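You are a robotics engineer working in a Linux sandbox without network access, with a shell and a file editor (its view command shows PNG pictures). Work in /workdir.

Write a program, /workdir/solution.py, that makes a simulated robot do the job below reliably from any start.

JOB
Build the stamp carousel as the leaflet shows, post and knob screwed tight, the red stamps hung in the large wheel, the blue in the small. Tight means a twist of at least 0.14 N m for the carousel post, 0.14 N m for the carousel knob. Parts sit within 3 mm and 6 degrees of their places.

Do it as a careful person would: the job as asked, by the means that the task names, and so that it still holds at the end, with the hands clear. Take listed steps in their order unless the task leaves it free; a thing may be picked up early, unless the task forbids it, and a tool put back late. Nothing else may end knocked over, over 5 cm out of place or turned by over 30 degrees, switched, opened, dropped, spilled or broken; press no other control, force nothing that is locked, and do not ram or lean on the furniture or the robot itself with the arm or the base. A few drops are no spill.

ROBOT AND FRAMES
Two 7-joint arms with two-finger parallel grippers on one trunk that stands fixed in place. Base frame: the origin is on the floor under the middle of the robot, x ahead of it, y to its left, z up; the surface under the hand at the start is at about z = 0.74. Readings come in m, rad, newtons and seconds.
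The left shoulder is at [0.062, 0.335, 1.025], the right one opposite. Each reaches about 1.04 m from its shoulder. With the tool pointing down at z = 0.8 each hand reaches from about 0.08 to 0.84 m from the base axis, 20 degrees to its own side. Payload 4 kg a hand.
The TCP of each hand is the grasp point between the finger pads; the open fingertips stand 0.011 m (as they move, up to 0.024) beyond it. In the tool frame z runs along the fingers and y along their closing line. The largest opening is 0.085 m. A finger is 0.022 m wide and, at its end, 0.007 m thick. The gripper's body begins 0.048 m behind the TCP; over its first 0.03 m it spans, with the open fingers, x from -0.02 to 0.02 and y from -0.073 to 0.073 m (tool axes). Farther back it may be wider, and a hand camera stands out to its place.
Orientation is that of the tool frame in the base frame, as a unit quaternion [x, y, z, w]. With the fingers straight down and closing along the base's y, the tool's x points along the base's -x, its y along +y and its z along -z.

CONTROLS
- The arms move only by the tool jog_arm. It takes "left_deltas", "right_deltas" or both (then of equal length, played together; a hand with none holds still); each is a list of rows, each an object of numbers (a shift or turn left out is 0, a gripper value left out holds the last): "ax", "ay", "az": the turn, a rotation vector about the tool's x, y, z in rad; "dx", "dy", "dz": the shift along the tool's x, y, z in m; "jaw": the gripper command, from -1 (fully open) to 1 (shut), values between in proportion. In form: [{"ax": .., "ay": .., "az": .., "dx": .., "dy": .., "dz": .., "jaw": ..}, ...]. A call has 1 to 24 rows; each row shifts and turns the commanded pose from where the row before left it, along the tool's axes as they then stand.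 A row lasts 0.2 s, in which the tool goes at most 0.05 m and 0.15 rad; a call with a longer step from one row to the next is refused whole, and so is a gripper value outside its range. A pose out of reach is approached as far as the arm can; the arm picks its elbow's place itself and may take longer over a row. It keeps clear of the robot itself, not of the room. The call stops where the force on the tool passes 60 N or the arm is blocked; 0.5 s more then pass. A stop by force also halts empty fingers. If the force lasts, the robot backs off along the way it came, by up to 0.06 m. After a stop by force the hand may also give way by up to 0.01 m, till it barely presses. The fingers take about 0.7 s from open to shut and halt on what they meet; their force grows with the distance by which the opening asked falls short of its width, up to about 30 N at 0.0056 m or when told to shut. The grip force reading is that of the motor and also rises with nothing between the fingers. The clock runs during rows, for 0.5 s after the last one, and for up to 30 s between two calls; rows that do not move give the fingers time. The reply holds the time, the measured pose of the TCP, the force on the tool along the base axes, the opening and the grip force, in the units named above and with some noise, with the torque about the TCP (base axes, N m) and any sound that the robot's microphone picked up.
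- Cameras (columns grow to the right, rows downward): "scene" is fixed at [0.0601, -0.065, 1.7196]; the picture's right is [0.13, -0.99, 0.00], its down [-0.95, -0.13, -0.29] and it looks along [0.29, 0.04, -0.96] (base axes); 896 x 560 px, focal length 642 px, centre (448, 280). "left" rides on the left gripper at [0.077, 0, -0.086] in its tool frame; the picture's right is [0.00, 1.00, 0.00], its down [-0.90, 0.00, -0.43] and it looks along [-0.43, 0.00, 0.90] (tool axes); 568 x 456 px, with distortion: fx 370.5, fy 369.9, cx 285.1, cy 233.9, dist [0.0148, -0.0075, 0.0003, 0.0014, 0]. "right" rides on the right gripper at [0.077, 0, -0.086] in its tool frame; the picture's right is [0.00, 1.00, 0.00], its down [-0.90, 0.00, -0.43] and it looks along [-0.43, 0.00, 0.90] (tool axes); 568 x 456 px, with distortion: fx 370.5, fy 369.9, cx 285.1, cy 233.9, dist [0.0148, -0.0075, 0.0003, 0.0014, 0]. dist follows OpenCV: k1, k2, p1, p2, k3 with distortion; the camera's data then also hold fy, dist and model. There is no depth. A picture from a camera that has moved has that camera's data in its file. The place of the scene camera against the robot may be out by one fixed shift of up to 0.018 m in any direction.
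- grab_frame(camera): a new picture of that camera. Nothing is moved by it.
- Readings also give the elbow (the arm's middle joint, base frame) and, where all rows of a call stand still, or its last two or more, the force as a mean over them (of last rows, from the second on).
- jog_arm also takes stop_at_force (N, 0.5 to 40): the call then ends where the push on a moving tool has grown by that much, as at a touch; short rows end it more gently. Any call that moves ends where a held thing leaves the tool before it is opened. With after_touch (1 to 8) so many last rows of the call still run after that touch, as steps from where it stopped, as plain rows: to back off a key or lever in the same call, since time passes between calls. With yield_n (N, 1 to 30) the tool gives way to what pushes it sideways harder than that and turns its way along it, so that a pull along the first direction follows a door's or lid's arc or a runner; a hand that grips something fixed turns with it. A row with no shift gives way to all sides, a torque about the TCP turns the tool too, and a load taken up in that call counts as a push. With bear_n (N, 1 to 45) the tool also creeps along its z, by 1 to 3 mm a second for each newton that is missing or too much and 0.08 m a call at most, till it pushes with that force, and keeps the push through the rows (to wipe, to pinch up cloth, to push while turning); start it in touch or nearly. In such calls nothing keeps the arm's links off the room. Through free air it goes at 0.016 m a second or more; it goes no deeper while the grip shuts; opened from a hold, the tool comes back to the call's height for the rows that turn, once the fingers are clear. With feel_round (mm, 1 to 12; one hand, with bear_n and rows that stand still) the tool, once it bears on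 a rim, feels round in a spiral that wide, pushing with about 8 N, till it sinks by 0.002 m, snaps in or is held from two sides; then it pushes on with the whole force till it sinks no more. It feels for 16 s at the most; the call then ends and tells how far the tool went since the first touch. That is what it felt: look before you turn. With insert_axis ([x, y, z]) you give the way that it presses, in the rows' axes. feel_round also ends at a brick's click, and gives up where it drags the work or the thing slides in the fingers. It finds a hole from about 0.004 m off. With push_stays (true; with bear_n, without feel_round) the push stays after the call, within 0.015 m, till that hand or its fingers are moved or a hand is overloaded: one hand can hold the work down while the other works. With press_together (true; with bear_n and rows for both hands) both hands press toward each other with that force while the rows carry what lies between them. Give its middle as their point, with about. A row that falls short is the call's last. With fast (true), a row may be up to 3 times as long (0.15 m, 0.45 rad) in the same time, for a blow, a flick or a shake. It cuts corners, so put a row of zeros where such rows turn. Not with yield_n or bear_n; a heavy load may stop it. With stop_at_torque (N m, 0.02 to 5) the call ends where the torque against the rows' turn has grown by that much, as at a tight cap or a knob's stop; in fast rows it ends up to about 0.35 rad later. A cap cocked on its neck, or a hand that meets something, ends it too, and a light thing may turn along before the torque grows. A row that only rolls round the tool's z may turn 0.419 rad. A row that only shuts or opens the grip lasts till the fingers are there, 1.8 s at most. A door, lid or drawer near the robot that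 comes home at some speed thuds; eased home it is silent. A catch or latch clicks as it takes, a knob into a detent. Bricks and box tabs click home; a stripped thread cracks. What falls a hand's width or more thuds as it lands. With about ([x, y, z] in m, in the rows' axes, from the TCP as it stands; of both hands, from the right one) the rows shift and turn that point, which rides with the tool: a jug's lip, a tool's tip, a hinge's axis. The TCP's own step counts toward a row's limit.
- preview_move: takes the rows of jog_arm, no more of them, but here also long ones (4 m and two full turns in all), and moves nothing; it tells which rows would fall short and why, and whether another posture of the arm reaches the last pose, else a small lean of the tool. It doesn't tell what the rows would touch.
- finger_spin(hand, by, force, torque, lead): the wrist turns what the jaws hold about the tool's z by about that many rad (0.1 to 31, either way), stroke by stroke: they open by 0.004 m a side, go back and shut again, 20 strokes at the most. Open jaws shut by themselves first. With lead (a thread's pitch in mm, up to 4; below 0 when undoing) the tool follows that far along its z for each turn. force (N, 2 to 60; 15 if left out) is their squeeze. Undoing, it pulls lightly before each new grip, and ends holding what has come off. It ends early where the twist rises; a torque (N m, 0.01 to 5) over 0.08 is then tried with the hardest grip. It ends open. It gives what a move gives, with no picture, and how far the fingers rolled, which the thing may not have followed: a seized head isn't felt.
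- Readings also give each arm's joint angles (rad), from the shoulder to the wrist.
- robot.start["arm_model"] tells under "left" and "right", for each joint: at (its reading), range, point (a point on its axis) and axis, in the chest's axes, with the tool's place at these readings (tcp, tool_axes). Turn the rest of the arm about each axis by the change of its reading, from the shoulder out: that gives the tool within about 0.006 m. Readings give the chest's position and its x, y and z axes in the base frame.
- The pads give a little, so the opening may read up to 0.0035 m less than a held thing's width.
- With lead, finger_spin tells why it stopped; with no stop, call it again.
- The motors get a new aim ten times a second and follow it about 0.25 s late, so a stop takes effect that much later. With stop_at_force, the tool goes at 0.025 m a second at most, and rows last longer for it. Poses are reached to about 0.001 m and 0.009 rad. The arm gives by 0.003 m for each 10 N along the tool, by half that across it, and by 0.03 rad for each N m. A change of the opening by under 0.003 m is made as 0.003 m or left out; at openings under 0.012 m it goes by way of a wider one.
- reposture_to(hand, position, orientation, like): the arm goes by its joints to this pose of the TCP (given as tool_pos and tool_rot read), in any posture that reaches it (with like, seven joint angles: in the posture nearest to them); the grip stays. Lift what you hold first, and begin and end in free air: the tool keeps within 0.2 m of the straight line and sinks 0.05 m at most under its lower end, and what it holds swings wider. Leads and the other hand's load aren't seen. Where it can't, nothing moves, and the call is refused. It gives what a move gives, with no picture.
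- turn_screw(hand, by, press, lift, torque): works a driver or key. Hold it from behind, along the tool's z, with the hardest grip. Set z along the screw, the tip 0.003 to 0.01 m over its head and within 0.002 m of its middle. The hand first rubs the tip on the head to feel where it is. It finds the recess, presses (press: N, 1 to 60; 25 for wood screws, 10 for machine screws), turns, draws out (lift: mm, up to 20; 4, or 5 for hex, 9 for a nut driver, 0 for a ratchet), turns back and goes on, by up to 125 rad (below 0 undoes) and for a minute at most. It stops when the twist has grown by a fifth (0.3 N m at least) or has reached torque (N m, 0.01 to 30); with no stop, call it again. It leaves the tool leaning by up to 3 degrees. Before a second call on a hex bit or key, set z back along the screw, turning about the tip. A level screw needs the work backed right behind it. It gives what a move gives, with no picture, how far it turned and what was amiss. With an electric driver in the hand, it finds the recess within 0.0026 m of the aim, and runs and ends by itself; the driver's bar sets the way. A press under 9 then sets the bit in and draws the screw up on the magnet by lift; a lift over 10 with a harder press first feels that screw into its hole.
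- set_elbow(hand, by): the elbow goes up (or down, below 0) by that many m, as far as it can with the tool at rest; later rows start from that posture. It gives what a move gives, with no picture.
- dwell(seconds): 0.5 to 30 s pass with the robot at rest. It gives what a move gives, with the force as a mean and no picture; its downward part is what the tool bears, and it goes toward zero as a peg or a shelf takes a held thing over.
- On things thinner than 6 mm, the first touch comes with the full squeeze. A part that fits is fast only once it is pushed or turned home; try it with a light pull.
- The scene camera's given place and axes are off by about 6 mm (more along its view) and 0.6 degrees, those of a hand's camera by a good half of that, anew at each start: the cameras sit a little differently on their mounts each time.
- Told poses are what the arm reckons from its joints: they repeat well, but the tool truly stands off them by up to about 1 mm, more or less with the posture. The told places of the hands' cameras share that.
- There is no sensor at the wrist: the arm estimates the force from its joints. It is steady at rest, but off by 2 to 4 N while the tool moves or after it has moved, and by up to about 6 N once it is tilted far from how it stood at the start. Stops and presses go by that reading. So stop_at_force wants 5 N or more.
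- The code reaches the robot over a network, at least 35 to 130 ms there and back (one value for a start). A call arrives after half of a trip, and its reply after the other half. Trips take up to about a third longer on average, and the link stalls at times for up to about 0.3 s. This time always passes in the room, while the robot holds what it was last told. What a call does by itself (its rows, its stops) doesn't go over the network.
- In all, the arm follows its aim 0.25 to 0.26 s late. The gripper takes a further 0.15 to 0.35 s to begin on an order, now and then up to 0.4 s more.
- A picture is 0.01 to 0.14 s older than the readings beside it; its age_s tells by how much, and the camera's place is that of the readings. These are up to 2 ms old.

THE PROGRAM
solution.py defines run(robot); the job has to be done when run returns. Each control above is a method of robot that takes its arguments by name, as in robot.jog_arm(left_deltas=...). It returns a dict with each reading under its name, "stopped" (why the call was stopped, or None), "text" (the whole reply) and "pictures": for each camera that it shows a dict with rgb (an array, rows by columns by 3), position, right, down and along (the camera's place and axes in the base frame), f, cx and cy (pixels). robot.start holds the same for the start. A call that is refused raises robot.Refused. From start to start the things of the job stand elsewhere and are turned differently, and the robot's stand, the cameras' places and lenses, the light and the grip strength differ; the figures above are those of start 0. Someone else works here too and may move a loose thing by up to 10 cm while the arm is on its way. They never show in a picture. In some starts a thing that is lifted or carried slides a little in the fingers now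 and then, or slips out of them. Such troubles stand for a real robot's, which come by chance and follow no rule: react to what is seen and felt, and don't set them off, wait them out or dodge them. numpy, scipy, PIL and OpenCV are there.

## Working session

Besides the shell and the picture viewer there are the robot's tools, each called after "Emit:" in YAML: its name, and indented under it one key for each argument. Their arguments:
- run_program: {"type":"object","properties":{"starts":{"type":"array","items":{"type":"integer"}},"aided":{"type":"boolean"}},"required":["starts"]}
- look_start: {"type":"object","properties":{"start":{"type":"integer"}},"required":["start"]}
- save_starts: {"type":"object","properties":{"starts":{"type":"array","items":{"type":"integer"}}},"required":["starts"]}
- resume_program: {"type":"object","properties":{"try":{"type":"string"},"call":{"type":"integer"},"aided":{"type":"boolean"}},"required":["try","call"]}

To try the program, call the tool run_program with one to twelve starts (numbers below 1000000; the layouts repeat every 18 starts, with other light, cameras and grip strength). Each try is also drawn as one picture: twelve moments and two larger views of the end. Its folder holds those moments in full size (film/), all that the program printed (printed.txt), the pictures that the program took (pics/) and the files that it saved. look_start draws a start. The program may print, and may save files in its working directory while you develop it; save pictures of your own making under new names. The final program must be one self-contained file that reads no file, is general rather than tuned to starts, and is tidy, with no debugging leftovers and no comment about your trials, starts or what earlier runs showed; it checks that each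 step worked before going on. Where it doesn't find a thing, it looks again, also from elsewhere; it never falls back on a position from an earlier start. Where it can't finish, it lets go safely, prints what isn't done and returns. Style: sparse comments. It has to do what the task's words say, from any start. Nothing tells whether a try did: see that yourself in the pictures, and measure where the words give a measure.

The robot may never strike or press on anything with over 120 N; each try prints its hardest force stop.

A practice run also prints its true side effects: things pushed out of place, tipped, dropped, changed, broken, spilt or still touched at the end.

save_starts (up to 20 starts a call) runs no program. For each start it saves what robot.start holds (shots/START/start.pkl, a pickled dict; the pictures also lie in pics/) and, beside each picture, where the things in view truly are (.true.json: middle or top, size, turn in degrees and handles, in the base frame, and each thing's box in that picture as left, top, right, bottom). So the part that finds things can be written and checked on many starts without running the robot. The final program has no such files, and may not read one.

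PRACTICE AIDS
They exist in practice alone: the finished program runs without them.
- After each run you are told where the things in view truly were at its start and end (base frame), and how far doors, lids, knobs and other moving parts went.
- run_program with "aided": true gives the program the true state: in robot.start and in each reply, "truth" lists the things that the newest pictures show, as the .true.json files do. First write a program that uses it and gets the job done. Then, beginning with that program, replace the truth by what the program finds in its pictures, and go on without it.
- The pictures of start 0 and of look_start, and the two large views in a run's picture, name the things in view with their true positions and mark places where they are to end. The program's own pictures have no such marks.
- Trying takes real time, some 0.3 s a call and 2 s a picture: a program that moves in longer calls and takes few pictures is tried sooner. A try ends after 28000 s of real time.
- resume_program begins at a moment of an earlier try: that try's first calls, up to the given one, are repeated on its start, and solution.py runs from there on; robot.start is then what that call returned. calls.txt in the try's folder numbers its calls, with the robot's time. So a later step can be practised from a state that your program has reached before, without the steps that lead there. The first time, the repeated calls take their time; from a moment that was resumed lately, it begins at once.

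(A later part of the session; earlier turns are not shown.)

```bash
cd /workdir && grep -v '   try' runs/010_start3/log.txt | cut -c1-220 | head -230
```

```text
   3    6 base [(array([0.515, 0.057, 0.749]), np.float64(0.37)), (array([0.243, 0.192, 0.749]), np.float64(0.14)), (array([ 0.396, -0.049,  0.749]), np.float64(0.13)), (array([0.464, 0.343, 0.749]), np.float64(0.12))]
  40   49 eye left [-1.537 -0.42   3.655  1.807  2.071  5.771] bias [1.231 0.013 0.   ] base [0.524 0.06  0.749]
  40   49 eye right [-0.411  3.918 -7.738 -9.585  4.872 -2.275] bias [0. 0. 0.] base [0.524 0.06  0.749]
  40   49    large [0.573 0.271 0.749] 0 0.93
  40   49    small [ 0.502 -0.196  0.749] 0 0.95
  40   49    red [ 0.429 -0.013  0.749] 0 0.89
  40   49    red [ 0.632 -0.014  0.749] 0 0.87
  40   49    red [ 0.533 -0.032  0.749] 0 0.87
  40   49    red [0.38  0.23  0.749] 0 0.84
  40   49    red [0.469 0.3   0.749] 0 0.82
  40   49    red [0.476 0.394 0.74 ] 0 0.8
  40   49    blue [ 0.395 -0.078  0.749] 0 0.89
  40   49    blue [0.396 0.112 0.749] 0 0.88
  40   49    blue [ 0.359 -0.009  0.749] 0 0.85
  40   49    blue [ 0.339 -0.231  0.74 ] 0 0.79
  40   49    washer [ 0.539 -0.086  0.757] 0 0.84
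  40   49    washer [ 0.479 -0.085  0.757] 0 0.83
  40   49    post [ 0.615 -0.081  0.749] 0 0.75
  40   49    knob [0.637 0.055 0.749] 0 0.76
  42   62 pick red right [ 0.533 -0.032  0.819 -3.403  0.   ] room 0.016
  43   62    sight [-0.61   0.785 -0.   ] 0.84 1.0
  45   65    sight [-0.214 -0.293  0.   ] 0.87 1.0
  46   67    grip 0.0219 [ 0.207  0.    69.6  ]
  51   72    hold [ 0.24  -0.394  0.523] -0.007 0.83 0.51
  54   76 set down red right [ 0.383 -0.151  0.82  -3.665 -0.007] [ 0.383 -0.15   0.75 ] 0.24444483607608197
  57   79    sight [-0.073 -0.132  0.   ] 0.83 1.0
  60   89 pick knob left [0.638 0.055 0.79  1.833 0.   ] room 0.0215
  61   89    sight [-0.55  -0.533  0.   ] 0.79 1.0
  63   92    sight [ 0.044 -0.007  0.   ] 0.82 1.0
  64   94    grip 0.0296 [ 0.109 -0.029 40.4  ]
  69  100    hold [ 0.666  0.934 -0.69 ] 0.01 0.86 0.57
  72  105 set down knob left [0.444 0.182 0.789 2.094 0.008] [0.444 0.181 0.75 ] 0.1911576800289126
  75  107    sight [-0.04   0.679  0.   ] 0.81 1.0
  77  111 pick washer left [ 0.479 -0.085  0.778  2.094  0.   ] room 0.0096
  78  111    sight [-0.479 -0.176  0.   ] 0.82 1.0
  80  114    sight [-0.135 -0.021  0.   ] 0.81 1.0
  81  116    grip 0.0281 [ 0.305  0.002 20.499]
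  86  122    hold [-0.129  0.272  0.742] -0.017 0.84 0.61
  86  122    spindle base [-0.149  0.327  0.   ] 0.86 0.95
  90  127 mount washer left [ 0.525  0.06   0.893  1.069 -0.02 ] off [-0.122  0.071]
  91  130    entered -8.241225948538489 [0.2, -1.2, 0.9]
  93  135    lowered -0.44181454941061293 [1.3, -0.3, 1.7]
  96  137    mounted [ 0.304  0.33  -1.45 ] 0.72 0.82
  99  139    spindle base [-0.255  0.059  0.   ] 0.84 0.94
 101  142 pick large left [0.573 0.271 0.78  1.047 0.   ] room 0.0249
 102  142    sight [-0.871 -1.315  0.   ] 0.75 0.8
 104  145    sight [-0.074 -0.139  0.   ] 0.68 0.55
 105  147    grip 0.0299 [-0.248 -0.012 31.398]
 110  152    hold [-0.26   0.262 -0.807] 0.002 0.85 0.54
 112  154 mount large left [0.525 0.06  0.903 1.052 0.004] off [-0.218  0.022]
 113  158    entered -7.491028403054822 [0.4, 0.3, 1.2]
 114  160       stopped: stopped in row 5 (left hand): the force on the tool changed by as much as was asked; the commanded pose now lies on the row's line, as far along as the tool got [0.524 0.06  0.886] [0.8, -1.0, 0.
 114  160       short left [0.525 0.06  0.867 1.052 0.004] [0.524 0.06  0.886] [0.15, 0.792, -0.702, 1.398, 0.529, 1.143, 1.169]
 115  165    lowered 1.3096614513369298 [-0.3, -0.1, 5.0]
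 118  168    wheel [ 0.31  -0.436  0.   ] 30.2 0.73 0.8
 118  168    mounted [0.093 0.007 1.375] 0.88 0.79
 120  172 pick red left [0.476 0.394 0.81  1.571 0.   ] room 0.03
 121  172    sight [-0.449 -0.818  0.   ] 0.82 1.0
 123  175    sight [0.206 0.588 0.   ] 0.76 1.0
 124  176    grip 0.0216 [-1.173  0.071 69.6  ]
 129  182    hold [-0.092  0.129  0.489] -0.005 0.77 0.49
 129  182    wheel [0.129 0.103 0.   ] 30.1 0.84 0.5
 131  188 hang red 1 left [ 0.525  0.118  0.866  1.572 -0.003] off [-0.096 -0.148  0.017] [0.7, 0.0, 1.3]
 134  191    wheel [-0.19   0.305  0.   ] 29.8 0.74 0.57
 134  191    hung [-0.11  -1.177  0.   ] 0.75 0.59
 136  194 pick red left [0.469 0.3   0.819 2.356 0.   ] room 0.03
 137  194    sight [-0.731 -1.126  0.   ] 0.84 1.0
 139  197    sight [-0.229  0.29  -0.   ] 0.85 1.0
 140  199    grip 0.0219 [ 0.042 -0.038 68.5  ]
 145  204    hold [ 0.199  0.019 -0.398] -0.009 0.76 0.51
 145  204    wheel [-0.406 -0.525  0.   ] 30.0 0.83 0.41
 147  211 hang red 2 left [ 0.472  0.089  0.864  2.617 -0.011] off [-0.086  0.45  -0.499] [1.2, 0.7, 1.9]
 150  213    wheel [ 0.065 -0.596  0.   ] 29.5 0.69 0.47
 150  213    hung [ 0.036 -0.686  0.   ] 0.75 0.59
 152  218 pick red left [0.379 0.228 0.819 1.047 0.   ] room 0.03
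 153  218    sight [1.502 1.136 0.   ] 0.86 1.0
 155  221    sight [0.06 0.18 0.  ] 0.88 1.0
 156  222    grip 0.0219 [-0.906 -0.036 69.002]
 161  228    hold [ 0.317 -0.76   0.203] -0.008 0.77 0.52
 161  228    wheel [0.663 0.249 0.   ] 29.9 0.78 0.42
 163  235 hang red 0 left [ 0.575  0.089  0.865  0.521 -0.01 ] off [-0.422 -0.699 -1.096] [1.3, -1.0, 2.5]
 166  238    wheel [-0.301 -0.807  0.   ] 30.5 0.64 0.44
 166  238    hung [0.353 0.323 0.   ] 0.74 0.57
 168  242 pick red left [ 0.631 -0.014  0.819  1.833  0.   ] room 0.0103
 169  242    refresh post [ 0.615 -0.081  0.749] [-4.711  1.199  0.   ] 0.57 0.78
 169  242    sight [-0.05   0.687  0.   ] 0.85 1.0
 171  245    refresh post [ 0.61  -0.08   0.749] [-1.311 -0.386  0.   ] 0.44 0.72
 171  245    sight [0.09  0.296 0.   ] 0.88 1.0
 172  247    grip 0.0216 [ 0.566  0.098 67.998]
 177  254    hold [-0.507  0.29  -0.167] -0.009 0.77 0.51
 177  254    wheel [-0.992 -0.033  0.   ] 30.5 0.7 0.41
 179  260 hang red 3 left [ 0.472  0.028  0.863  3.674 -0.013] off [ 0.422  1.084 -0.526] [1.8, -0.4, 2.9]
 182  263    wheel [0.617 0.864 0.   ] 31.3 0.75 0.43
 182  263    hung [-0.9  -0.29  0.  ] 0.76 0.58
 184  266 pick red left [ 0.429 -0.013  0.819  3.403  0.   ] room 0.0168
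 185  266    sight [-0.071 -0.264  0.   ] 0.83 1.0
 187  269    sight [-0.272 -0.533 -0.   ] 0.85 1.0
 188  271    grip 0.0216 [-0.766  0.198 68.395]
 194  281    hold [ 0.861 -0.613  0.926] -0.011 0.72 0.51
 194  281    wheel [0.517 1.004 0.   ] 30.7 0.79 0.39
 196  288 hang red 5 left [ 0.576  0.031  0.865 -0.061 -0.011] off [ 0.05   0.806 -1.915] [0.4, -0.6, 1.4]
 199  291    wheel [-0.385 -0.331  0.   ] 30.7 0.68 0.33
 199  291    hung [-0.821  0.54   0.   ] 0.75 0.58
 201  294 pick red left [ 0.383 -0.15   0.819  0.785  0.   ] room 0.03
 202  294    sight [0.838 0.203 0.   ] 0.82 1.0
 204  297    sight [ 0.105  0.229 -0.   ] 0.85 1.0
 205  298    grip 0.0216 [-0.155  0.092 67.2  ]
 211  308    hold [-1.245  0.448  0.372] -0.006 0.82 0.49
 211  308    wheel [-0.568 -0.078  0.   ] 30.8 0.77 0.32
 213  315 hang red 4 left [ 0.525  0.001  0.863  4.277 -0.005] off [-0.256  0.274 -0.665] [1.3, 0.4, 5.3]
 216  318    wheel [ 0.611 -0.102  0.   ] 30.0 0.68 0.3
 216  318    hung [0.275 0.87  0.   ] 0.76 0.57
 218  323 pick post left [ 0.609 -0.08   0.822  2.094  0.   ] room 0.03
 219  323    refresh washer [ 0.54  -0.086  0.757] [-1.007  0.662  0.   ] 0.48 1.0
 219  323    refresh post [ 0.609 -0.08   0.749] [2.417 5.78  0.   ] 0.53 0.77
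 219  323    sight [2.455 5.815 0.   ] 0.51 0.77
 221  328    refresh post [ 0.611 -0.075  0.749] [ 1.948 -4.743  0.   ] 0.78 0.74
 221  328    sight [ 1.942 -4.744  0.   ] 0.79 0.74
 221  328 post: things have moved near a post part
 224  332 pick post left [ 0.613 -0.079  0.822  2.094  0.   ] room 0.03
 225  332    refresh washer [ 0.538 -0.085  0.757] [ 0.547 -0.644  0.   ] 0.49 1.0
 225  332    sight [ 0.171 -0.168  0.   ] 0.67 0.79
 227  337    sight [-0.183  0.22   0.   ] 0.79 0.77
 228  338    grip 0.0248 [ 0.308 -0.115 68.9  ]
 233  344    hold [0.249 1.239 0.317] -0.013 0.74 0.28
 233  344    wheel [-0.372  0.31   0.   ] 30.0 0.79 0.46
 234  345 mount post left [ 0.525  0.06   0.941  2.069 -0.016] off [-0.365 -0.167]
 235  348    entered -6.912911406695699 [-0.9, 1.6, 2.9]
 235  348    lowered 5.087088593304312 [-0.9, 1.6, 2.9]
 236  408       | fingers rolled: 12.566
 236  408       | strokes: 6
 236  408    spun 12.566 6 1.8988713083192277 407.6
 237  474       | fingers rolled: 12.217
 237  474       | strokes: 7
 237  474       stopped: the twist at the wrist rose to the torque asked for [0.525 0.06  0.926] [0.5, 0.1, 0.2]
 237  474    spun 12.217 7 0.10674753375250479 474.5
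 240  478    mounted [-0.295 -0.024 -0.013] 0.72 0.78
 242  483 pick washer left [ 0.539 -0.085  0.778  1.309  0.   ] room 0.0094
 243  483    sight [0.362 0.644 0.   ] 0.78 1.0
 245  486    sight [-0.047  0.011  0.   ] 0.79 1.0
 246  487    grip 0.0281 [ 0.427  0.003 20.998]
 251  492    hold [-0.224  0.075 -0.091] -0.023 0.83 0.61
 251  492    spindle post [  0.205   0.435 108.   ] 0.73 0.78
 253  495 mount washer left [ 0.524  0.06   0.995  1.069 -0.024] off [-0.328 -0.167]
 254  499    entered -8.907217714847594 [1.1, 0.5, 1.8]
 256  503    lowered 0.09278228515230413 [1.5, -0.4, 1.6]
 259  505    mounted [-0.228 -0.065 -1.709] 0.57 0.8
 263  513    spindle post [  0.367  -1.241 108.   ] 0.58 0.3
 263  513    wheel [ 0.475 -0.071  0.   ] 29.9 0.86 0.61
 265  517 pick small right [ 0.502 -0.196  0.78  -1.047  0.   ] room 0.03
 266  517    sight [-0.087  0.198  0.   ] 0.81 0.68
 268  520    sight [0.087 0.075 0.   ] 0.78 0.46
 269  522    grip 0.0299 [-0.694 -0.001 30.796]
 274  528    hold [ 0.433  0.68  -0.534] -0.003 0.79 0.42
 279  534 mount small right [ 0.523  0.06   1.004 -1.112  0.004] off [0.005 0.067]
 280  538    entered -7.56332236344226 [-1.3, 1.3, 0.3]
 282  541    lowered -0.16332236344229756 [-0.5, 1.2, -0.5]
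 285  544    wheel [-0.026 -0.022  0.   ] -0.0 0.81 0.71
 285  544    mounted [ 0.024 -0.036 -0.131] 0.81 0.71
 287  549 pick blue right [ 0.339 -0.231  0.81  -1.571  0.   ] room 0.03
 288  549    sight [-0.458  0.198  0.   ] 0.84 1.0
 290  552    sight [ 0.069 -0.424  0.   ] 0.85 1.0
 291  553    grip 0.0219 [-2.167  0.142 70.39 ]
 296  559    hold [0.347 1.144 0.508] -0.006 0.79 0.54
 296  559    wheel [0.079 0.337 0.   ] -0.0 0.85 0.67
 298  566 hang blue 3 right [ 0.523  0.024  0.97  -1.572 -0.003] off [0.994 0.145 0.693] [-0.4, 0.9, 0.5]
 301  568    wheel [-0.056 -0.143  0.   ] 0.1 0.8 0.82
 301  568    hung [0.679 1.18  0.   ] 0.74 0.57
 303  573 pick blue right [ 0.395 -0.076  0.819 -2.88   0.   ] room 0.0252
 304  573    sight [ 0.001 -0.983  0.   ] 0.85 1.0
 306  576    sight [-0.375  0.084 -0.   ] 0.9 1.0
 307  578    grip 0.0219 [-0.306  0.211 70.493]
 312  583    hold [0.154 0.547 0.223] -0.004 0.72 0.51
 312  583    wheel [ 0.591 -0.041  0.   ] 0.2 0.75 0.57
 314  590 hang blue 2 right [ 0.487  0.061  0.97  -3.137 -0.005] off [0.234 0.157 0.687] [-0.4, 1.8, 1.0]
 317  592    wheel [ 0.135 -0.387  0.   ] 0.2 0.76 0.72
 317  592    hung [1.094 0.759 0.   ] 0.75 0.57
 320  602 pick blue left [0.395 0.111 0.819 1.833 0.   ] room 0.0097
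 321  602    sight [0.702 0.865 0.   ] 0.86 1.0
 323  605    sight [-0.004 -0.362  0.   ] 0.76 1.0
 324  606    grip 0.0219 [-0.266  0.061 68.399]
 329  612    hold [-0.451  0.523  0.584] -0.006 0.84 0.52
 329  612    wheel [-0.644 -0.198  0.   ] 0.2 0.85 0.57
 331  618 hang blue 1 left [ 0.525  0.096  0.968  1.575 -0.004] off [ 0.648 -0.433 -0.685] [0.9, 0.2, 3.1]
 334  621    wheel [-0.091 -0.481  0.   ] -1.2 0.78 0.68
 334  621    hung [ 0.017 -1.22   0.   ] 0.74 0.59
 336  625 pick blue left [ 0.359 -0.009  0.819  1.571  0.   ] room 0.03
 337  625    sight [ 0.62  -0.016 -0.   ] 0.84 1.0
 339  628    sight [-0.07   0.368  0.   ] 0.85 1.0
 340  629    grip 0.0219 [-0.961  0.141 68.197]
 345  637    hold [-0.045 -0.305 -0.157] -0.005 0.85 0.51
 345  637    wheel [0.    0.235 0.   ] -1.3 0.75 0.45
 347  644 hang blue 0 left [ 0.561  0.058  0.968 -0.023 -0.005] off [ 0.504 -0.202 -1.332] [0.8, -1.2, 2.7]
 350  646    wheel [-0.389  0.376  0.   ] -1.0 0.72 0.56
 350  646    hung [-0.063 -0.716  0.   ] 0.76 0.59
 352  652 pick knob left [0.443 0.182 0.79  1.309 0.   ] room 0.0092
 353  652    sight [-0.039 -0.216  0.   ] 0.82 1.0
 355  655    sight [ 0.084 -0.037  0.   ] 0.87 1.0
 356  657    grip 0.0296 [-0.702  0.067 38.499]
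 361  663    hold [ 0.917  0.599 -0.709] 0.007 0.81 0.54
 361  663    wheel [ 0.183 -0.106  0.   ] -1.0 0.68 0.36
 364  667 mount knob left [0.524 0.06  1.012 2.069 0.007] off [-0.094 -0.195]
 365  670       stopped: stopped in row 12 (left hand): the force on the tool changed by as much as was asked; the commanded pose now lies on the row's line, as far along as the tool got [0.525 0.059 1.007] [0.6, -1.1, 1
 365  670       short left [0.524 0.06  1.003 2.069 0.007] [0.525 0.059 1.007] [0.291, 0.613, -0.443, 1.192, 0.253, 1.384, 0.36]
 365  670    entered -1.9901679209129997 [0.6, -1.1, 1.7]
 366  687       | the left tool went since the first touch: [-0.0001, -0.0003, -0.0001]
 366  687    felt -2.0898211164500635 .419, 1.557]
right_elbow: [0.084, -0.409, 1.437]
left joints allow a turn about the tool's z of: [3.142, -4.189]
the left tool went since the first touch: [-0.0001, -0.0003, -0.0001]
chest position: [-0.0002, -0.0, 1.0247]
chest axes: [[1.0, 0.0, 0.0003], [0.0, 1.0, 0.0001], [-0.0003, -0.0001, 1.0]]
 366  687 knob: the knob does not go onto the spindle
 367  689       short left [0.525 0.059 1.057 2.067 0.009] [0.528 0.061 1.051] [0.3, 0.597, -0.435, 1.07, 0.232, 1.515, 0.387]
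 370  692    hold [ 0.2    0.166 -0.337] -0.007 0.85 0.55
 373  697 set down knob left [ 0.385 -0.028  0.788  2.094  0.001] [ 0.385 -0.027  0.751] 0.10642824702082314
 376  699    sight [-0.441  0.715  0.   ] 0.81 1.0
 378  702 pick knob left [ 0.385 -0.027  0.79   2.094  0.   ] room 0.0201
 379  702    sight [ 0.154 -0.195  0.   ] 0.8 1.0
 381  705    sight [-0.5    0.169  0.   ] 0.86 1.0
 382  706    grip 0.0296 [ 1.103  0.041 40.197]
 387  712    hold [ 0.319  0.277 -1.914] 0.01 0.81 0.55
 387  712    wheel [-0.187 -0.227  0.   ] -1.0 0.64 0.38
 389  714 mount knob left [0.524 0.061 1.012 2.069 0.009] off [ 0.141 -0.102]
 390  718       stopped: stopped in row 13 (left hand): the force on the tool changed by as much as was asked; the commanded pose now lies on the row's line, as far along as the tool got [0.524 0.06  1.008] [0.7, -0.9, 2
 390  718       short left [0.524 0.061 1.002 2.069 0.009] [0.524 0.06  1.008] [0.305, 0.6, -0.412, 1.199, 0.232, 1.377, 0.38]
 390  718    entered -1.56884885859776 [0.7, -0.9, 2.7]
 391  735       | the left tool went since the first touch: [0.0, -0.0002, 0.0]
 391  735    felt -1.5628384032024822 55, 1.419, 1.557]
right_elbow: [0.084, -0.409, 1.437]
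```

View /workdir/runs/010_start3/film.png

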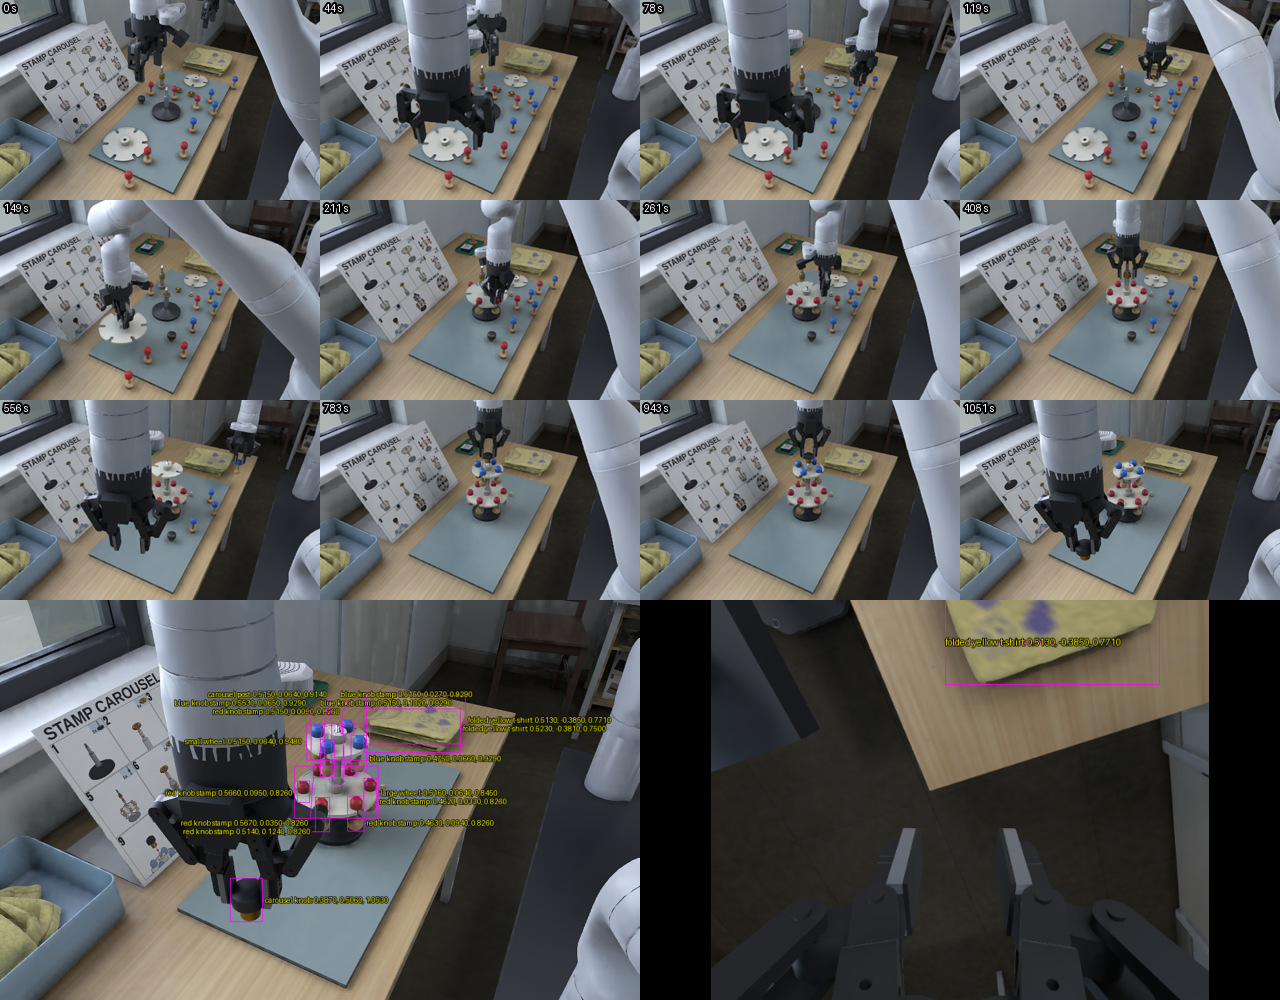

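```bash
cd /workdir && grep -v '   try' runs/010_start3/log.txt | cut -c1-200 | sed -n '231,290p'; echo ======; grep -v '   try' runs/010_start7/log.txt | cut -c1-250 | sed -n '18,70p'
```

```text
left joints allow a turn about the tool's z of: [3.142, -4.189]
the left tool went since the first touch: [0.0, -0.0002, 0.0]
chest position: [-0.0002, -0.0001, 1.0247]
chest axes: [[1.0, 0.0, 0.0002], [0.0, 1.0, 0.0001], [-0.0002, -0.0001, 1.0]]
 391  735 knob: the knob does not go onto the spindle
 392  736       short left [0.524 0.06  1.058 2.058 0.013] [0.526 0.062 1.052] [0.312, 0.585, -0.405, 1.079, 0.213, 1.508, 0.407]
 395  740    hold [0.279 0.568 0.676] -0.011 0.85 0.55
 398  744 set down knob left [ 0.383 -0.026  0.788  2.094 -0.002] [ 0.382 -0.027  0.75 ] 0.15650571381267098
 401  747    sight [-0.182  0.571  0.   ] 0.82 1.0
 403  749 pick knob left [ 0.382 -0.027  0.79   2.094  0.   ] room 0.0224
 404  749    sight [-0.159  0.012  0.   ] 0.82 1.0
 406  752    sight [-0.15   0.193  0.   ] 0.84 1.0
 407  754    grip 0.0296 [ 1.644 -0.024 40.397]
 412  760    hold [ 0.376  0.956 -0.437] 0.008 0.82 0.56
 412  760    wheel [-0.861 -0.077  0.   ] -7.4 0.66 0.35
 414  762 mount knob left [0.523 0.061 1.014 2.069 0.007] off [-0.267 -0.155]
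 415  766    entered -2.7525500484985033 [1.7, 0.2, 8.9]
 416  783       | the left tool went since the first touch: [-0.0003, -0.0003, -0.0001]
 416  783    felt -2.7455346310479856  1.557]
right_elbow: [0.0839, -0.409, 1.4371]
left joints allow a turn about the tool's z of: [3.142, -4.189]
the left tool went since the first touch: [-0.0003, -0.0003, -0.0001]
chest position: [-0.0001, -0.0001, 1.0247]
chest axes: [[1.0, 0.0, 0.0001], [0.0, 1.0, 0.0001], [-0.0001, -0.0001, 1.0]]
 416  783 knob: the knob does not go onto the spindle
 419  788       short left [ 0.384 -0.028  0.819  2.094  0.007] [ 0.381 -0.024  0.815] [0.614, 0.705, -0.335, 1.71, 0.3, 0.777, -0.03]
 419  788 knob: the left hand was stopped on its way
 423  791    hold [ 0.581 -0.098 -0.639] -0.017 0.86 0.56
 426  796 set down knob left [ 0.384 -0.027  0.789  2.094 -0.01 ] [ 0.385 -0.029  0.75 ] 0.2368310239866221
 429  798    sight [-0.443  0.369  0.   ] 0.83 1.0
 431  801 pick knob left [ 0.385 -0.029  0.79   2.094  0.   ] room 0.0213
 432  801    sight [-0.027 -0.146  0.   ] 0.8 1.0
 434  804    sight [0.06  0.085 0.   ] 0.84 1.0
 435  806    grip 0.0296 [ 0.225  0.059 40.699]
 440  811    hold [ 0.398  1.151 -0.882] 0.012 0.84 0.57
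 440  811    wheel [-0.503 -0.697  0.   ] -7.4 0.63 0.4
 444  816 mount knob left [0.523 0.06  1.014 2.069 0.008] off [ 0.266 -0.025]
 445  820       stopped: stopped in row 14 (left hand): the force on the tool changed by as much as was asked; the commanded pose now lies on the row's line, as far along as the tool got [0.523 0.06  
 445  820       short left [0.523 0.06  1.003 2.069 0.008] [0.523 0.06  1.009] [0.321, 0.599, -0.379, 1.192, 0.206, 1.382, 0.391]
 445  820    entered -2.0043324697895937 [1.3, -0.9, 2.5]
 446  837       | the left tool went since the first touch: [0.0001, -0.0001, 0.0]
 446  837    felt -2.111930878865298 5, 0.155, 1.419, 1.557]
right_elbow: [0.084, -0.409, 1.4379]
left joints allow a turn about the tool's z of: [3.142, -4.189]
the left tool went since the first touch: [0.0001, -0.0001, 0.0]
chest position: [-0.0002, -0.0, 1.0247]
chest axes: [[1.0, 0.0, 0.0002], [0.0, 1.0, 0.0], [-0.0002, 0.0, 1.0]]
 446  837 knob: the knob does not go onto the spindle
 447  839       short left [0.523 0.06  1.059 2.083 0.011] [0.522 0.06  1.054] [0.337, 0.578, -0.372, 1.08, 0.199, 1.511, 0.412]
 450  842    hold [-0.282 -0.275  0.098] 0.002 0.86 0.56
 453  847 set down knob left [ 0.385 -0.031  0.789  2.094  0.01 ] [ 0.384 -0.034  0.75 ] 0.41928923382274635
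 456  849    sight [-0.016  0.383  0.   ] 0.84 1.0
 458  852 pick knob left [ 0.384 -0.034  0.79   2.094  0.   ] room 0.0241
 459  852    sight [0.19  0.021 0.   ] 0.81 1.0
 461  855    sight [-0.125 -0.051  0.   ] 0.86 1.0
 462  857    grip 0.0292 [-1.489 -0.083 41.296]
 467  862    hold [-0.131  0.852 -1.122] 0.011 0.81 0.56
 467  862    wheel [-0.774  0.953  0.   ] -7.3 0.65 0.38
 471  867 mount knob left [0.523 0.059 1.014 2.069 0.013] off [0.011 0.038]
 472  871       stopped: stopped in row 14 (left hand): the force on the tool changed by as much as was asked; the commanded pose now lies on the row's line, as far along as the tool got [0.523 0.058 
======
  40   50    post [ 0.562 -0.03   0.749] 0 0.69
  40   50    knob [ 0.303 -0.177  0.749] 0 0.71
  42   63 pick red right [ 0.504  0.027  0.819 -3.403  0.   ] room 0.0226
  43   63    refresh post [ 0.562 -0.03   0.749] [-2.479 -2.786  0.   ] 0.6 0.78
  43   63    sight [-0.959  0.079  0.   ] 0.87 1.0
  45   66    sight [-0.56  0.12  0.  ] 0.89 1.0
  46   68    grip 0.0221 [-1.292 -0.013 69.902]
  51   73    hold [-0.062 -0.803  0.116] -0.001 0.7 0.52
  54   78 set down red right [ 0.423 -0.101  0.82  -3.142 -0.003] [ 0.421 -0.101  0.749] 0.16129371627910516
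  57   81    sight [ 0.179  0.913 -0.   ] 0.84 1.0
  59   85 pick washer right [ 0.426 -0.035  0.778 -2.356  0.   ] room 0.0094
  60   85    sight [ 0.307 -0.761  0.   ] 0.66 1.0
  62   88    sight [-0.635 -0.171  0.   ] 0.77 1.0
  63   90    grip 0.028 [ 0.195  0.007 20.004]
  68   96    hold [ 0.417 -1.464  0.198] 0.02 0.81 0.61
  68   96    spindle base [ 0.113 -0.79   0.   ] 0.82 0.94
  74  104 mount washer right [ 0.473  0.111  0.892 -0.774  0.024] off [-0.15   0.001]
  75  108    entered -8.08695533678594 [-0.2, -1.7, 0.4]
  76  109       stopped: stopped in row 6 (right hand): the force on the tool changed by as much as was asked; the commanded pose now lies on the row's line, as far along as the tool got [0.474 0.11  0.874] [0.1, -0.6, 1.6]
  76  109       short right [ 0.473  0.111  0.853 -0.774  0.024] [0.474 0.11  0.874] [0.506, 0.946, -0.691, 1.108, 0.553, 1.26, 1.218]
  77  111       stopped: stopped in row 8 (right hand): the force on the tool changed by as much as was asked; the commanded pose now lies on the row's line, as far along as the tool got [0.474 0.11  0.873] [-0.3, -1.4, 1.5]
  77  111       short right [ 0.474  0.11   0.851 -0.782  0.02 ] [0.474 0.11  0.873] [0.506, 0.946, -0.691, 1.11, 0.553, 1.258, 1.218]
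  77  111    lowered 24.213044663214056 [-0.3, -1.4, 1.5]
  77  111 washer: the washer stuck on the spindle
  78  113 washer: there is no free spot for the washer part
  79  117 washer: there is no free spot for the washer part
  80  121 washer: there is no free spot for the washer part
  81  125 washer: there is no free spot for the washer part
  82  129 washer: there is no free spot for the washer part
  83  133 washer: there is no free spot for the washer part
  84  138 washer: there is no free spot for the washer part
  85  141       | right hand out of reach, approached as far as the arm can: row 1 (row 1: joint 6 at its end (1 is at the shoulder); short by 0.013 m and 0.0 rad)
  85  141       short right [ 0.363 -0.007  1.273 -0.782  0.02 ] [0.403 0.031 1.222] [0.761, 0.55, -0.105, 0.536, 0.037, 2.053, 1.527]
  85  141 washer: there is no free spot for the washer part
  86  144       | right hand out of reach, approached as far as the arm can: row 1 (row 1: joint 6 at its end (1 is at the shoulder); short by 0.004 m and 0.017 rad)
  86  144       short right [ 0.365 -0.008  1.272 -0.782  0.022] [0.397 0.025 1.229] [0.754, 0.518, -0.108, 0.565, 0.031, 2.044, 1.527]
  86  144 washer: there is no free spot for the washer part
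  87  147       | right hand out of reach, approached as far as the arm can: row 1 (row 1: joint 6 at its end (1 is at the shoulder); short by 0.009 m and 0.017 rad)
  87  147       short right [ 0.359 -0.014  1.279 -0.782  0.026] [0.394 0.022 1.232] [0.754, 0.508, -0.11, 0.572, 0.031, 2.047, 1.525]
  87  147 washer: there is no free spot for the washer part
  87  147 Stopped: the washer could not be put in place. Not done: washer, large wheel, red stamps, post, washer, small wheel, blue stamps, knob.
```

```bash
cd /workdir && grep -v '   try' runs/010_start0/log.txt | grep -v -e sight -e '  grip' | cut -c1-230 | sed -n '1,175p'
```

```text
   3    6 base [(array([ 0.422, -0.043,  0.749]), np.float64(0.88)), (array([0.564, 0.079, 0.749]), np.float64(0.25)), (array([ 0.712, -0.19 ,  0.749]), np.float64(0.19)), (array([0.357, 0.308, 0.749]), np.float64(0.16))]
  40   49 eye left [ 1.834  1.481  3.057  2.517 -1.284  6.67 ] bias [ 1.355 -1.668  0.   ] base [ 0.423 -0.041  0.749]
  40   49 eye right [-0.402  2.459 -7.146  3.937  0.245 -2.743] bias [0. 0. 0.] base [ 0.423 -0.041  0.749]
  40   49    large [0.471 0.17  0.749] 0 0.89
  40   49    small [ 0.453 -0.287  0.749] 0 0.93
  40   49    red [ 0.275 -0.062  0.749] 0 0.86
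  40   49    red [0.314 0.007 0.749] 0 0.85
  40   49    red [0.26  0.113 0.749] 0 0.78
  40   49    red [0.263 0.197 0.749] 0 0.78
  40   49    red [0.394 0.294 0.74 ] 0 0.74
  40   49    red [0.323 0.282 0.754] 94 0.71
  40   49    blue [ 0.308 -0.22   0.749] 0 0.88
  40   49    blue [ 0.286 -0.152  0.749] 0 0.87
  40   49    blue [ 0.536 -0.057  0.749] 0 0.85
  40   49    blue [ 0.571 -0.145  0.752] 91 0.84
  40   49    washer [ 0.378 -0.187  0.757] 0 0.85
  40   49    washer [ 0.438 -0.187  0.757] 0 0.84
  40   49    post [ 0.514 -0.182  0.749] 0 0.69
  40   49    knob [0.521 0.059 0.749] 0 0.88
  42   63 pick blue right [ 0.536 -0.057  0.819 -3.403  0.   ] room 0.03
  51   74    hold [-0.575  0.01  -1.699] -0.0 0.82 0.5
  54   78 set down blue right [ 0.373  0.078  0.817 -2.618 -0.   ] [0.373 0.078 0.75 ] 0.22789771955695573
  59   86 pick washer right [ 0.437 -0.187  0.778 -2.618  0.   ] room 0.0094
  68   98    hold [-0.265 -1.292  0.227] -0.024 0.79 0.61
  68   98    spindle base [-0.326 -0.261  0.   ] 0.89 0.95
  71  102 mount washer right [ 0.423 -0.04   0.893 -0.924 -0.024] off [-0.118 -0.339]
  72  106    entered -8.718003561467015 [1.2, -0.4, 2.2]
  74  110    lowered -0.018003561466972684 [1.9, 0.0, 4.3]
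  77  113    mounted [-0.036 -0.24   0.045] 0.73 0.81
  81  122    spindle base [0.208 0.078 0.   ] 0.86 0.95
  83  125 pick large left [0.471 0.17  0.78  0.785 0.   ] room 0.03
  92  136    hold [-0.308  1.03  -0.863] -0.009 0.82 0.51
  96  141 mount large left [ 0.424 -0.042  0.902  0.791 -0.008] off [0.059 0.124]
  97  145    entered -8.338904689599303 [-1.3, -0.2, 0.3]
  99  149    lowered 1.2610953104006395 [-1.1, 0.8, 4.1]
 102  151    wheel [-0.451  0.525  0.   ] 30.8 0.75 0.79
 102  151    mounted [ 0.164 -0.133  1.154] 0.85 0.79
 104  156 pick red left [0.394 0.294 0.81  1.309 0.   ] room 0.03
 113  166    hold [-0.542  0.673  0.194] -0.004 0.78 0.51
 113  166    wheel [0.466 0.229 0.   ] 30.6 0.76 0.49
 115  172 hang red 1 left [ 0.423  0.018  0.866  1.582 -0.006] off [-0.247  0.196 -0.577] [-0.5, -0.7, 2.2]
 118  175    wheel [ 0.153 -0.37   0.   ] 30.6 0.7 0.53
 118  175    hung [-0.601 -1.1    0.   ] 0.74 0.59
 120  179 pick red left [0.263 0.197 0.819 0.785 0.   ] room 0.03
 129  189    hold [0.565 0.98  0.517] -0.004 0.86 0.51
 129  189    wheel [ 0.105 -0.181  0.   ] 30.4 0.77 0.43
 131  196 hang red 0 left [ 0.476 -0.012  0.865  0.531 -0.003] off [-0.245  0.271 -0.82 ] [-0.2, 0.1, 1.4]
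 134  198    wheel [-0.623 -1.042  0.   ] 31.2 0.65 0.46
 134  198    hung [0.106 0.285 0.   ] 0.74 0.59
 136  202 pick red left [0.262 0.111 0.819 1.833 0.   ] room 0.03
 145  212    hold [ 0.159  0.791 -0.615] -0.025 0.72 0.49
 145  212    wheel [-1.314  0.007  0.   ] 31.0 0.72 0.41
 147  219 hang red 2 left [ 0.371 -0.013  0.863  2.635 -0.027] off [ 0.24  -0.35  -0.962] [-0.5, 0.7, 4.6]
 150  222    wheel [ 1.086 -0.351  0.   ] 32.2 0.64 0.39
 150  222    hung [ 0.035 -0.522  0.   ] 0.7 0.59
 152  226 pick red left [0.314 0.007 0.819 2.094 0.   ] room 0.0061
 161  238    hold [ 0.813 -0.125  1.19 ] -0.011 0.78 0.51
 161  238    wheel [1.608 0.829 0.   ] 31.9 0.72 0.39
 163  245 hang red 5 left [ 0.477 -0.07   0.864 -0.04  -0.015] off [-0.489 -0.033 -1.897] [-1.0, 1.0, 2.4]
 166  248    wheel [-0.771 -0.15   0.   ] 31.4 0.66 0.36
 166  248    hung [-0.535  0.723  0.   ] 0.74 0.58
 168  254 pick red left [ 0.275 -0.062  0.819  1.833  0.   ] room 0.0123
 177  265    hold [-0.259 -0.795  0.433] -0.01 0.81 0.53
 177  265    wheel [-0.962 -0.112  0.   ] 32.0 0.79 0.42
 179  272 hang red 3 left [ 0.373 -0.074  0.863  3.7   -0.015] off [ 1.073  0.313 -1.223] [-0.5, 1.2, 5.2]
 182  275    wheel [ 0.596 -0.246  0.   ] 32.2 0.68 0.37
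 182  275    hung [0.403 0.71  0.   ] 0.76 0.6
 191  284 inspected red [0.323 0.281 0.756] [-0.046  0.996 -0.07 ] 94.00596364911044 0.7315364313547638
 193  288 pick red left [0.321 0.34  0.767 1.617 0.8  ] room 0.03
 202  300    hold [-1.509  0.647  1.691] 0.021 0.78 0.49
 205  305 set down red left [ 0.434  0.215  0.81   1.571 -0.824] [0.434 0.229 0.75 ] 0.33793743550339844
 210  311 pick red left [0.434 0.231 0.819 1.833 0.   ] room 0.03
 220  326    hold [ 0.037 -1.083  0.627] -0.011 0.83 0.51
 220  326    wheel [0.261 0.352 0.   ] 32.1 0.75 0.32
 222  332 hang red 4 left [ 0.427 -0.102  0.863  4.299 -0.014] off [-0.935  0.72  -1.221] [-1.1, 0.8, 5.5]
 225  335    wheel [0.112 0.028 0.   ] 31.6 0.66 0.26
 225  335    hung [0.772 0.733 0.   ] 0.75 0.6
 228  345 pick post right [ 0.516 -0.187  0.822 -1.833  0.   ] room 0.03
 229  345    refresh post [ 0.516 -0.187  0.749] [-4.844 -0.268  0.   ] 0.45 0.79
 231  350    refresh post [ 0.51  -0.187  0.749] [1.714 4.817 0.   ] 0.79 0.76
 231  350 post: things have moved near a post part
 234  354 pick post right [ 0.512 -0.182  0.822 -1.833  0.   ] room 0.03
 243  366    hold [ 0.728 -0.031 -0.411] -0.013 0.67 0.24
 243  366    wheel [-0.76   1.125  0.   ] 31.4 0.8 0.46
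 249  374 mount post right [ 0.422 -0.04   0.945 -1.924 -0.01 ] off [-0.095  0.456]
 250  377    entered -6.692802267919351 [1.0, -1.8, 4.8]
 250  377    lowered 5.30719773208066 [1.0, -1.8, 4.8]
 251  429       | fingers rolled: 12.566
 251  429       | strokes: 5
 251  429    spun 12.566 5 3.5403764049275477 429.3
 252  498       | fingers rolled: 11.921
 252  498       | strokes: 6
 252  498       stopped: the twist at the wrist rose to the torque asked for [ 0.424 -0.04   0.932] [1.8, 0.8, 2.4]
 252  498    spun 11.921 6 1.8209818199655947 497.8
 255  501    mounted [-0.171  0.01   0.178] 0.74 0.8
 257  505 pick washer right [ 0.376 -0.187  0.778 -3.403  0.   ] room 0.0091
 267  519    hold [-0.617 -1.167 -0.687] -0.046 0.8 0.61
 267  519    spindle post [  0.093  -0.587 108.   ] 0.71 0.79
 269  522 mount washer right [ 0.424 -0.041  0.994 -0.924 -0.048] off [-0.029  0.072]
 270  526    entered -8.400025883063877 [1.7, 1.3, 2.8]
 272  530    lowered 0.2002096680642218 [-0.8, 1.6, 2.4]
 275  532    mounted [-0.277  0.019 -3.971] 0.6 0.81
 278  534    spindle post [  0.383  -0.163 108.   ] 0.57 0.35
 280  538 pick small right [ 0.453 -0.287  0.78  -1.047  0.   ] room 0.03
 289  549    hold [ 0.591 -0.978  0.09 ] -0.006 0.79 0.42
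 295  557 mount small right [ 0.424 -0.041  1.004 -1.07  -0.004] off [-0.057 -0.195]
 296  560    entered -8.28203755123802 [1.1, -0.1, 2.4]
 298  564    lowered -0.08346472082787493 [1.8, 0.0, 2.8]
 301  567    wheel [-0.533 -0.212  0.   ] -0.3 0.81 0.7
 301  567    mounted [-0.011  0.014  0.042] 0.81 0.7
 303  571 pick blue right [ 0.308 -0.22   0.819 -1.571  0.   ] room 0.03
 312  581    hold [ 0.132 -0.258 -0.676] -0.006 0.83 0.47
 312  581    wheel [0.333 0.533 0.   ] -0.4 0.83 0.67
 314  588 hang blue 3 right [ 0.423 -0.08   0.968 -1.578 -0.011] off [ 0.143 -0.47  -1.33 ] [-0.8, 0.9, 2.8]
 317  590    wheel [-0.453  0.464  0.   ] -0.1 0.78 0.86
 317  590    hung [0.214 0.417 0.   ] 0.74 0.61
 319  596 pick blue right [ 0.287 -0.151  0.819 -3.142  0.   ] room 0.03
 328  606    hold [ 0.025  0.442 -0.016] -0.005 0.73 0.5
 328  606    wheel [ 0.49  -0.219  0.   ] 0.0 0.77 0.6
 330  613 hang blue 2 right [ 0.386 -0.04   0.968 -3.141 -0.009] off [ 0.097 -0.487 -1.776] [0.8, 0.0, 3.2]
 333  615    wheel [ 0.508 -0.241  0.   ] 0.0 0.77 0.69
 333  615    hung [ 1.055 -0.564  0.   ] 0.73 0.57
 335  621 pick blue right [ 0.372  0.078  0.819 -1.833  0.   ] room 0.013
 344  632    hold [ 1.247 -1.42   1.279] -0.008 0.81 0.49
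 344  632    wheel [-0.958  0.033  0.   ] -0.1 0.77 0.58
 346  639 hang blue 0 right [ 0.463 -0.041  0.967 -0.452 -0.014] off [ 0.127 -0.621 -0.898] [-0.8, 0.0, 6.8]
 349  643    wheel [-0.593 -0.083  0.   ] -0.2 0.77 0.62
 349  643    hung [-0.086 -0.474  0.   ] 0.73 0.6
 358  650 inspected blue [ 0.57  -0.145  0.753] [ 1.    -0.003 -0.014] 90.8006965801018 0.8005144774317818
 360  657 pick blue right [ 0.578 -0.145  0.769 -3.145  0.   ] room 0.0082
 369  667    hold [ 0.882 -1.232  1.671] 0.005 0.79 1.0
 371  670 set down blue right [ 0.473 -0.27   0.78  -3.665 -0.007] [ 0.467 -0.266  0.762] 91.54069166513439
 384  683 inspected blue [ 0.465 -0.269  0.762] [ 0.883 -0.469 -0.023] 91.31308318494459 0.8998614689092214
 386  687 pick blue right [ 0.517 -0.297  0.776 -0.488  0.8  ] room 0.03
 395  700    hold [0.77  0.039 2.221] 0.01 0.74 0.48
 398  704 set down blue right [ 0.522 -0.3    0.814 -1.571 -0.78 ] [ 0.522 -0.315  0.75 ] 0.3760320722359975
 403  710 pick blue right [ 0.523 -0.316  0.819 -2.88   0.   ] room 0.03
 411  721       | heard: thud
 411  721       stopped: stopped in row 9 (right hand): the held thing left the tool; the commanded pose is now the measured one [ 0.488 -0.198  1.043] [1.3, 0.6, 1.4]
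 411  721       short right [ 0.422  0.03   1.021 -4.265 -0.004] [ 0.488 -0.198  1.043] [0.679, 0.367, 0.552, 1.457, -0.185, 1.374, -0.337]
 411  721 blue stamps: the right hand was stopped on its way
 412  722 search ['blue'] [ 0.489 -0.198  1.026]
 423  737 pick blue right [ 0.504 -0.249  0.819 -2.618  0.   ] room 0.03
 432  749    hold [ 1.162 -0.717  2.24 ] -0.019 0.69 0.51
 432  749    wheel [ 0.692 -0.184  0.   ] 0.2 0.75 0.51
 434  756 hang blue 1 right [ 0.422 -0.003  0.972 -4.258 -0.02 ] off [0.344 0.591 0.532] [1.5, 2.9, 3.5]
 437  759    wheel [ 0.314 -0.499  0.   ] 0.4 0.78 0.56
 437  759    hung [-1.257 -0.812  0.   ] 0.74 0.59
 439  764 pick knob right [ 0.521  0.059  0.79  -3.142  0.   ] room 0.0087
 448  776    hold [-1.167 -0.195 -1.56 ] 0.035 0.78 0.56
 448  776    wheel [-0.307  0.569  0.   ] 0.4 0.67 0.31
 449  778 mount knob right [ 0.423 -0.042  1.013 -1.924  0.037] off [-0.267 -0.29 ]
 450  781       stopped: stopped in row 13 (right hand): the force on the tool changed by as much as was asked; the commanded pose now lies on the row's line, as far along as the tool got [ 0.423 -0.041  1.008] [1.2, 0.9, 2.0]
 450  781       short right [ 0.423 -0.042  1.002 -1.924  0.037] [ 0.423 -0.041  1.008] [0.775, 0.382, 0.173, 1.51, -0.091, 1.232, 0.628]
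 450  781    entered -2.2452723707304667 [1.2, 0.9, 2.0]
 451  798       | the right tool went since the first touch: [-0.0004, 0.0004, 0.0003]
 451  798    felt -2.045692112625619 068, 1.216, 0.602]
right_elbow: [0.1754, -0.226, 1.416]
right joints allow a turn about the tool's z of: [4.538, -3.491]
the right tool went since the first touch: [-0.0004, 0.0004, 0.0003]
chest position: [-0.0, -0.0001, 1.0248]
chest axes: [[1.0, 0.0, 0.0], [0.0, 1.0, 0.0001], [0.0, -0.0001, 1.0]]
 451  798 knob: the knob does not go onto the spindle
 452  800       short right [ 0.423 -0.041  1.058 -1.934  0.035] [ 0.42  -0.038  1.054] [0.754, 0.354, 0.136, 1.398, -0.077, 1.37, 0.607]
 455  804    hold [-0.208  0.428  3.748] 0.002 0.76 0.55
 458  808 set down knob right [ 0.313  0.078  0.793 -2.094  0.039] [0.315 0.078 0.75 ] 0.35117075257602437
 463  814 pick knob right [ 0.314  0.078  0.79  -2.094  0.   ] room 0.014
 472  824    hold [-0.364 -0.435  0.064] 0.049 0.77 0.54
 472  824 knob: the knob sits askew in the fingers
 476  829    hold [-0.214  0.559 -0.511] 0.009 0.77 0.55
 479  834 set down knob right [ 0.312  0.076  0.789 -2.094  0.056] [0.314 0.078 0.75 ] 0.14212035976527682
 484  839 pick knob right [ 0.314  0.078  0.79  -2.094  0.   ] room 0.0143
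 493  850    hold [-0.667 -0.079 -0.452] 0.038 0.78 0.54
 493  850    wheel [-0.367 -0.148  0.   ] 0.3 0.65 0.34
 495  853 mount knob right [ 0.422 -0.043  1.013 -1.924  0.036] off [-0.353  0.054]
```

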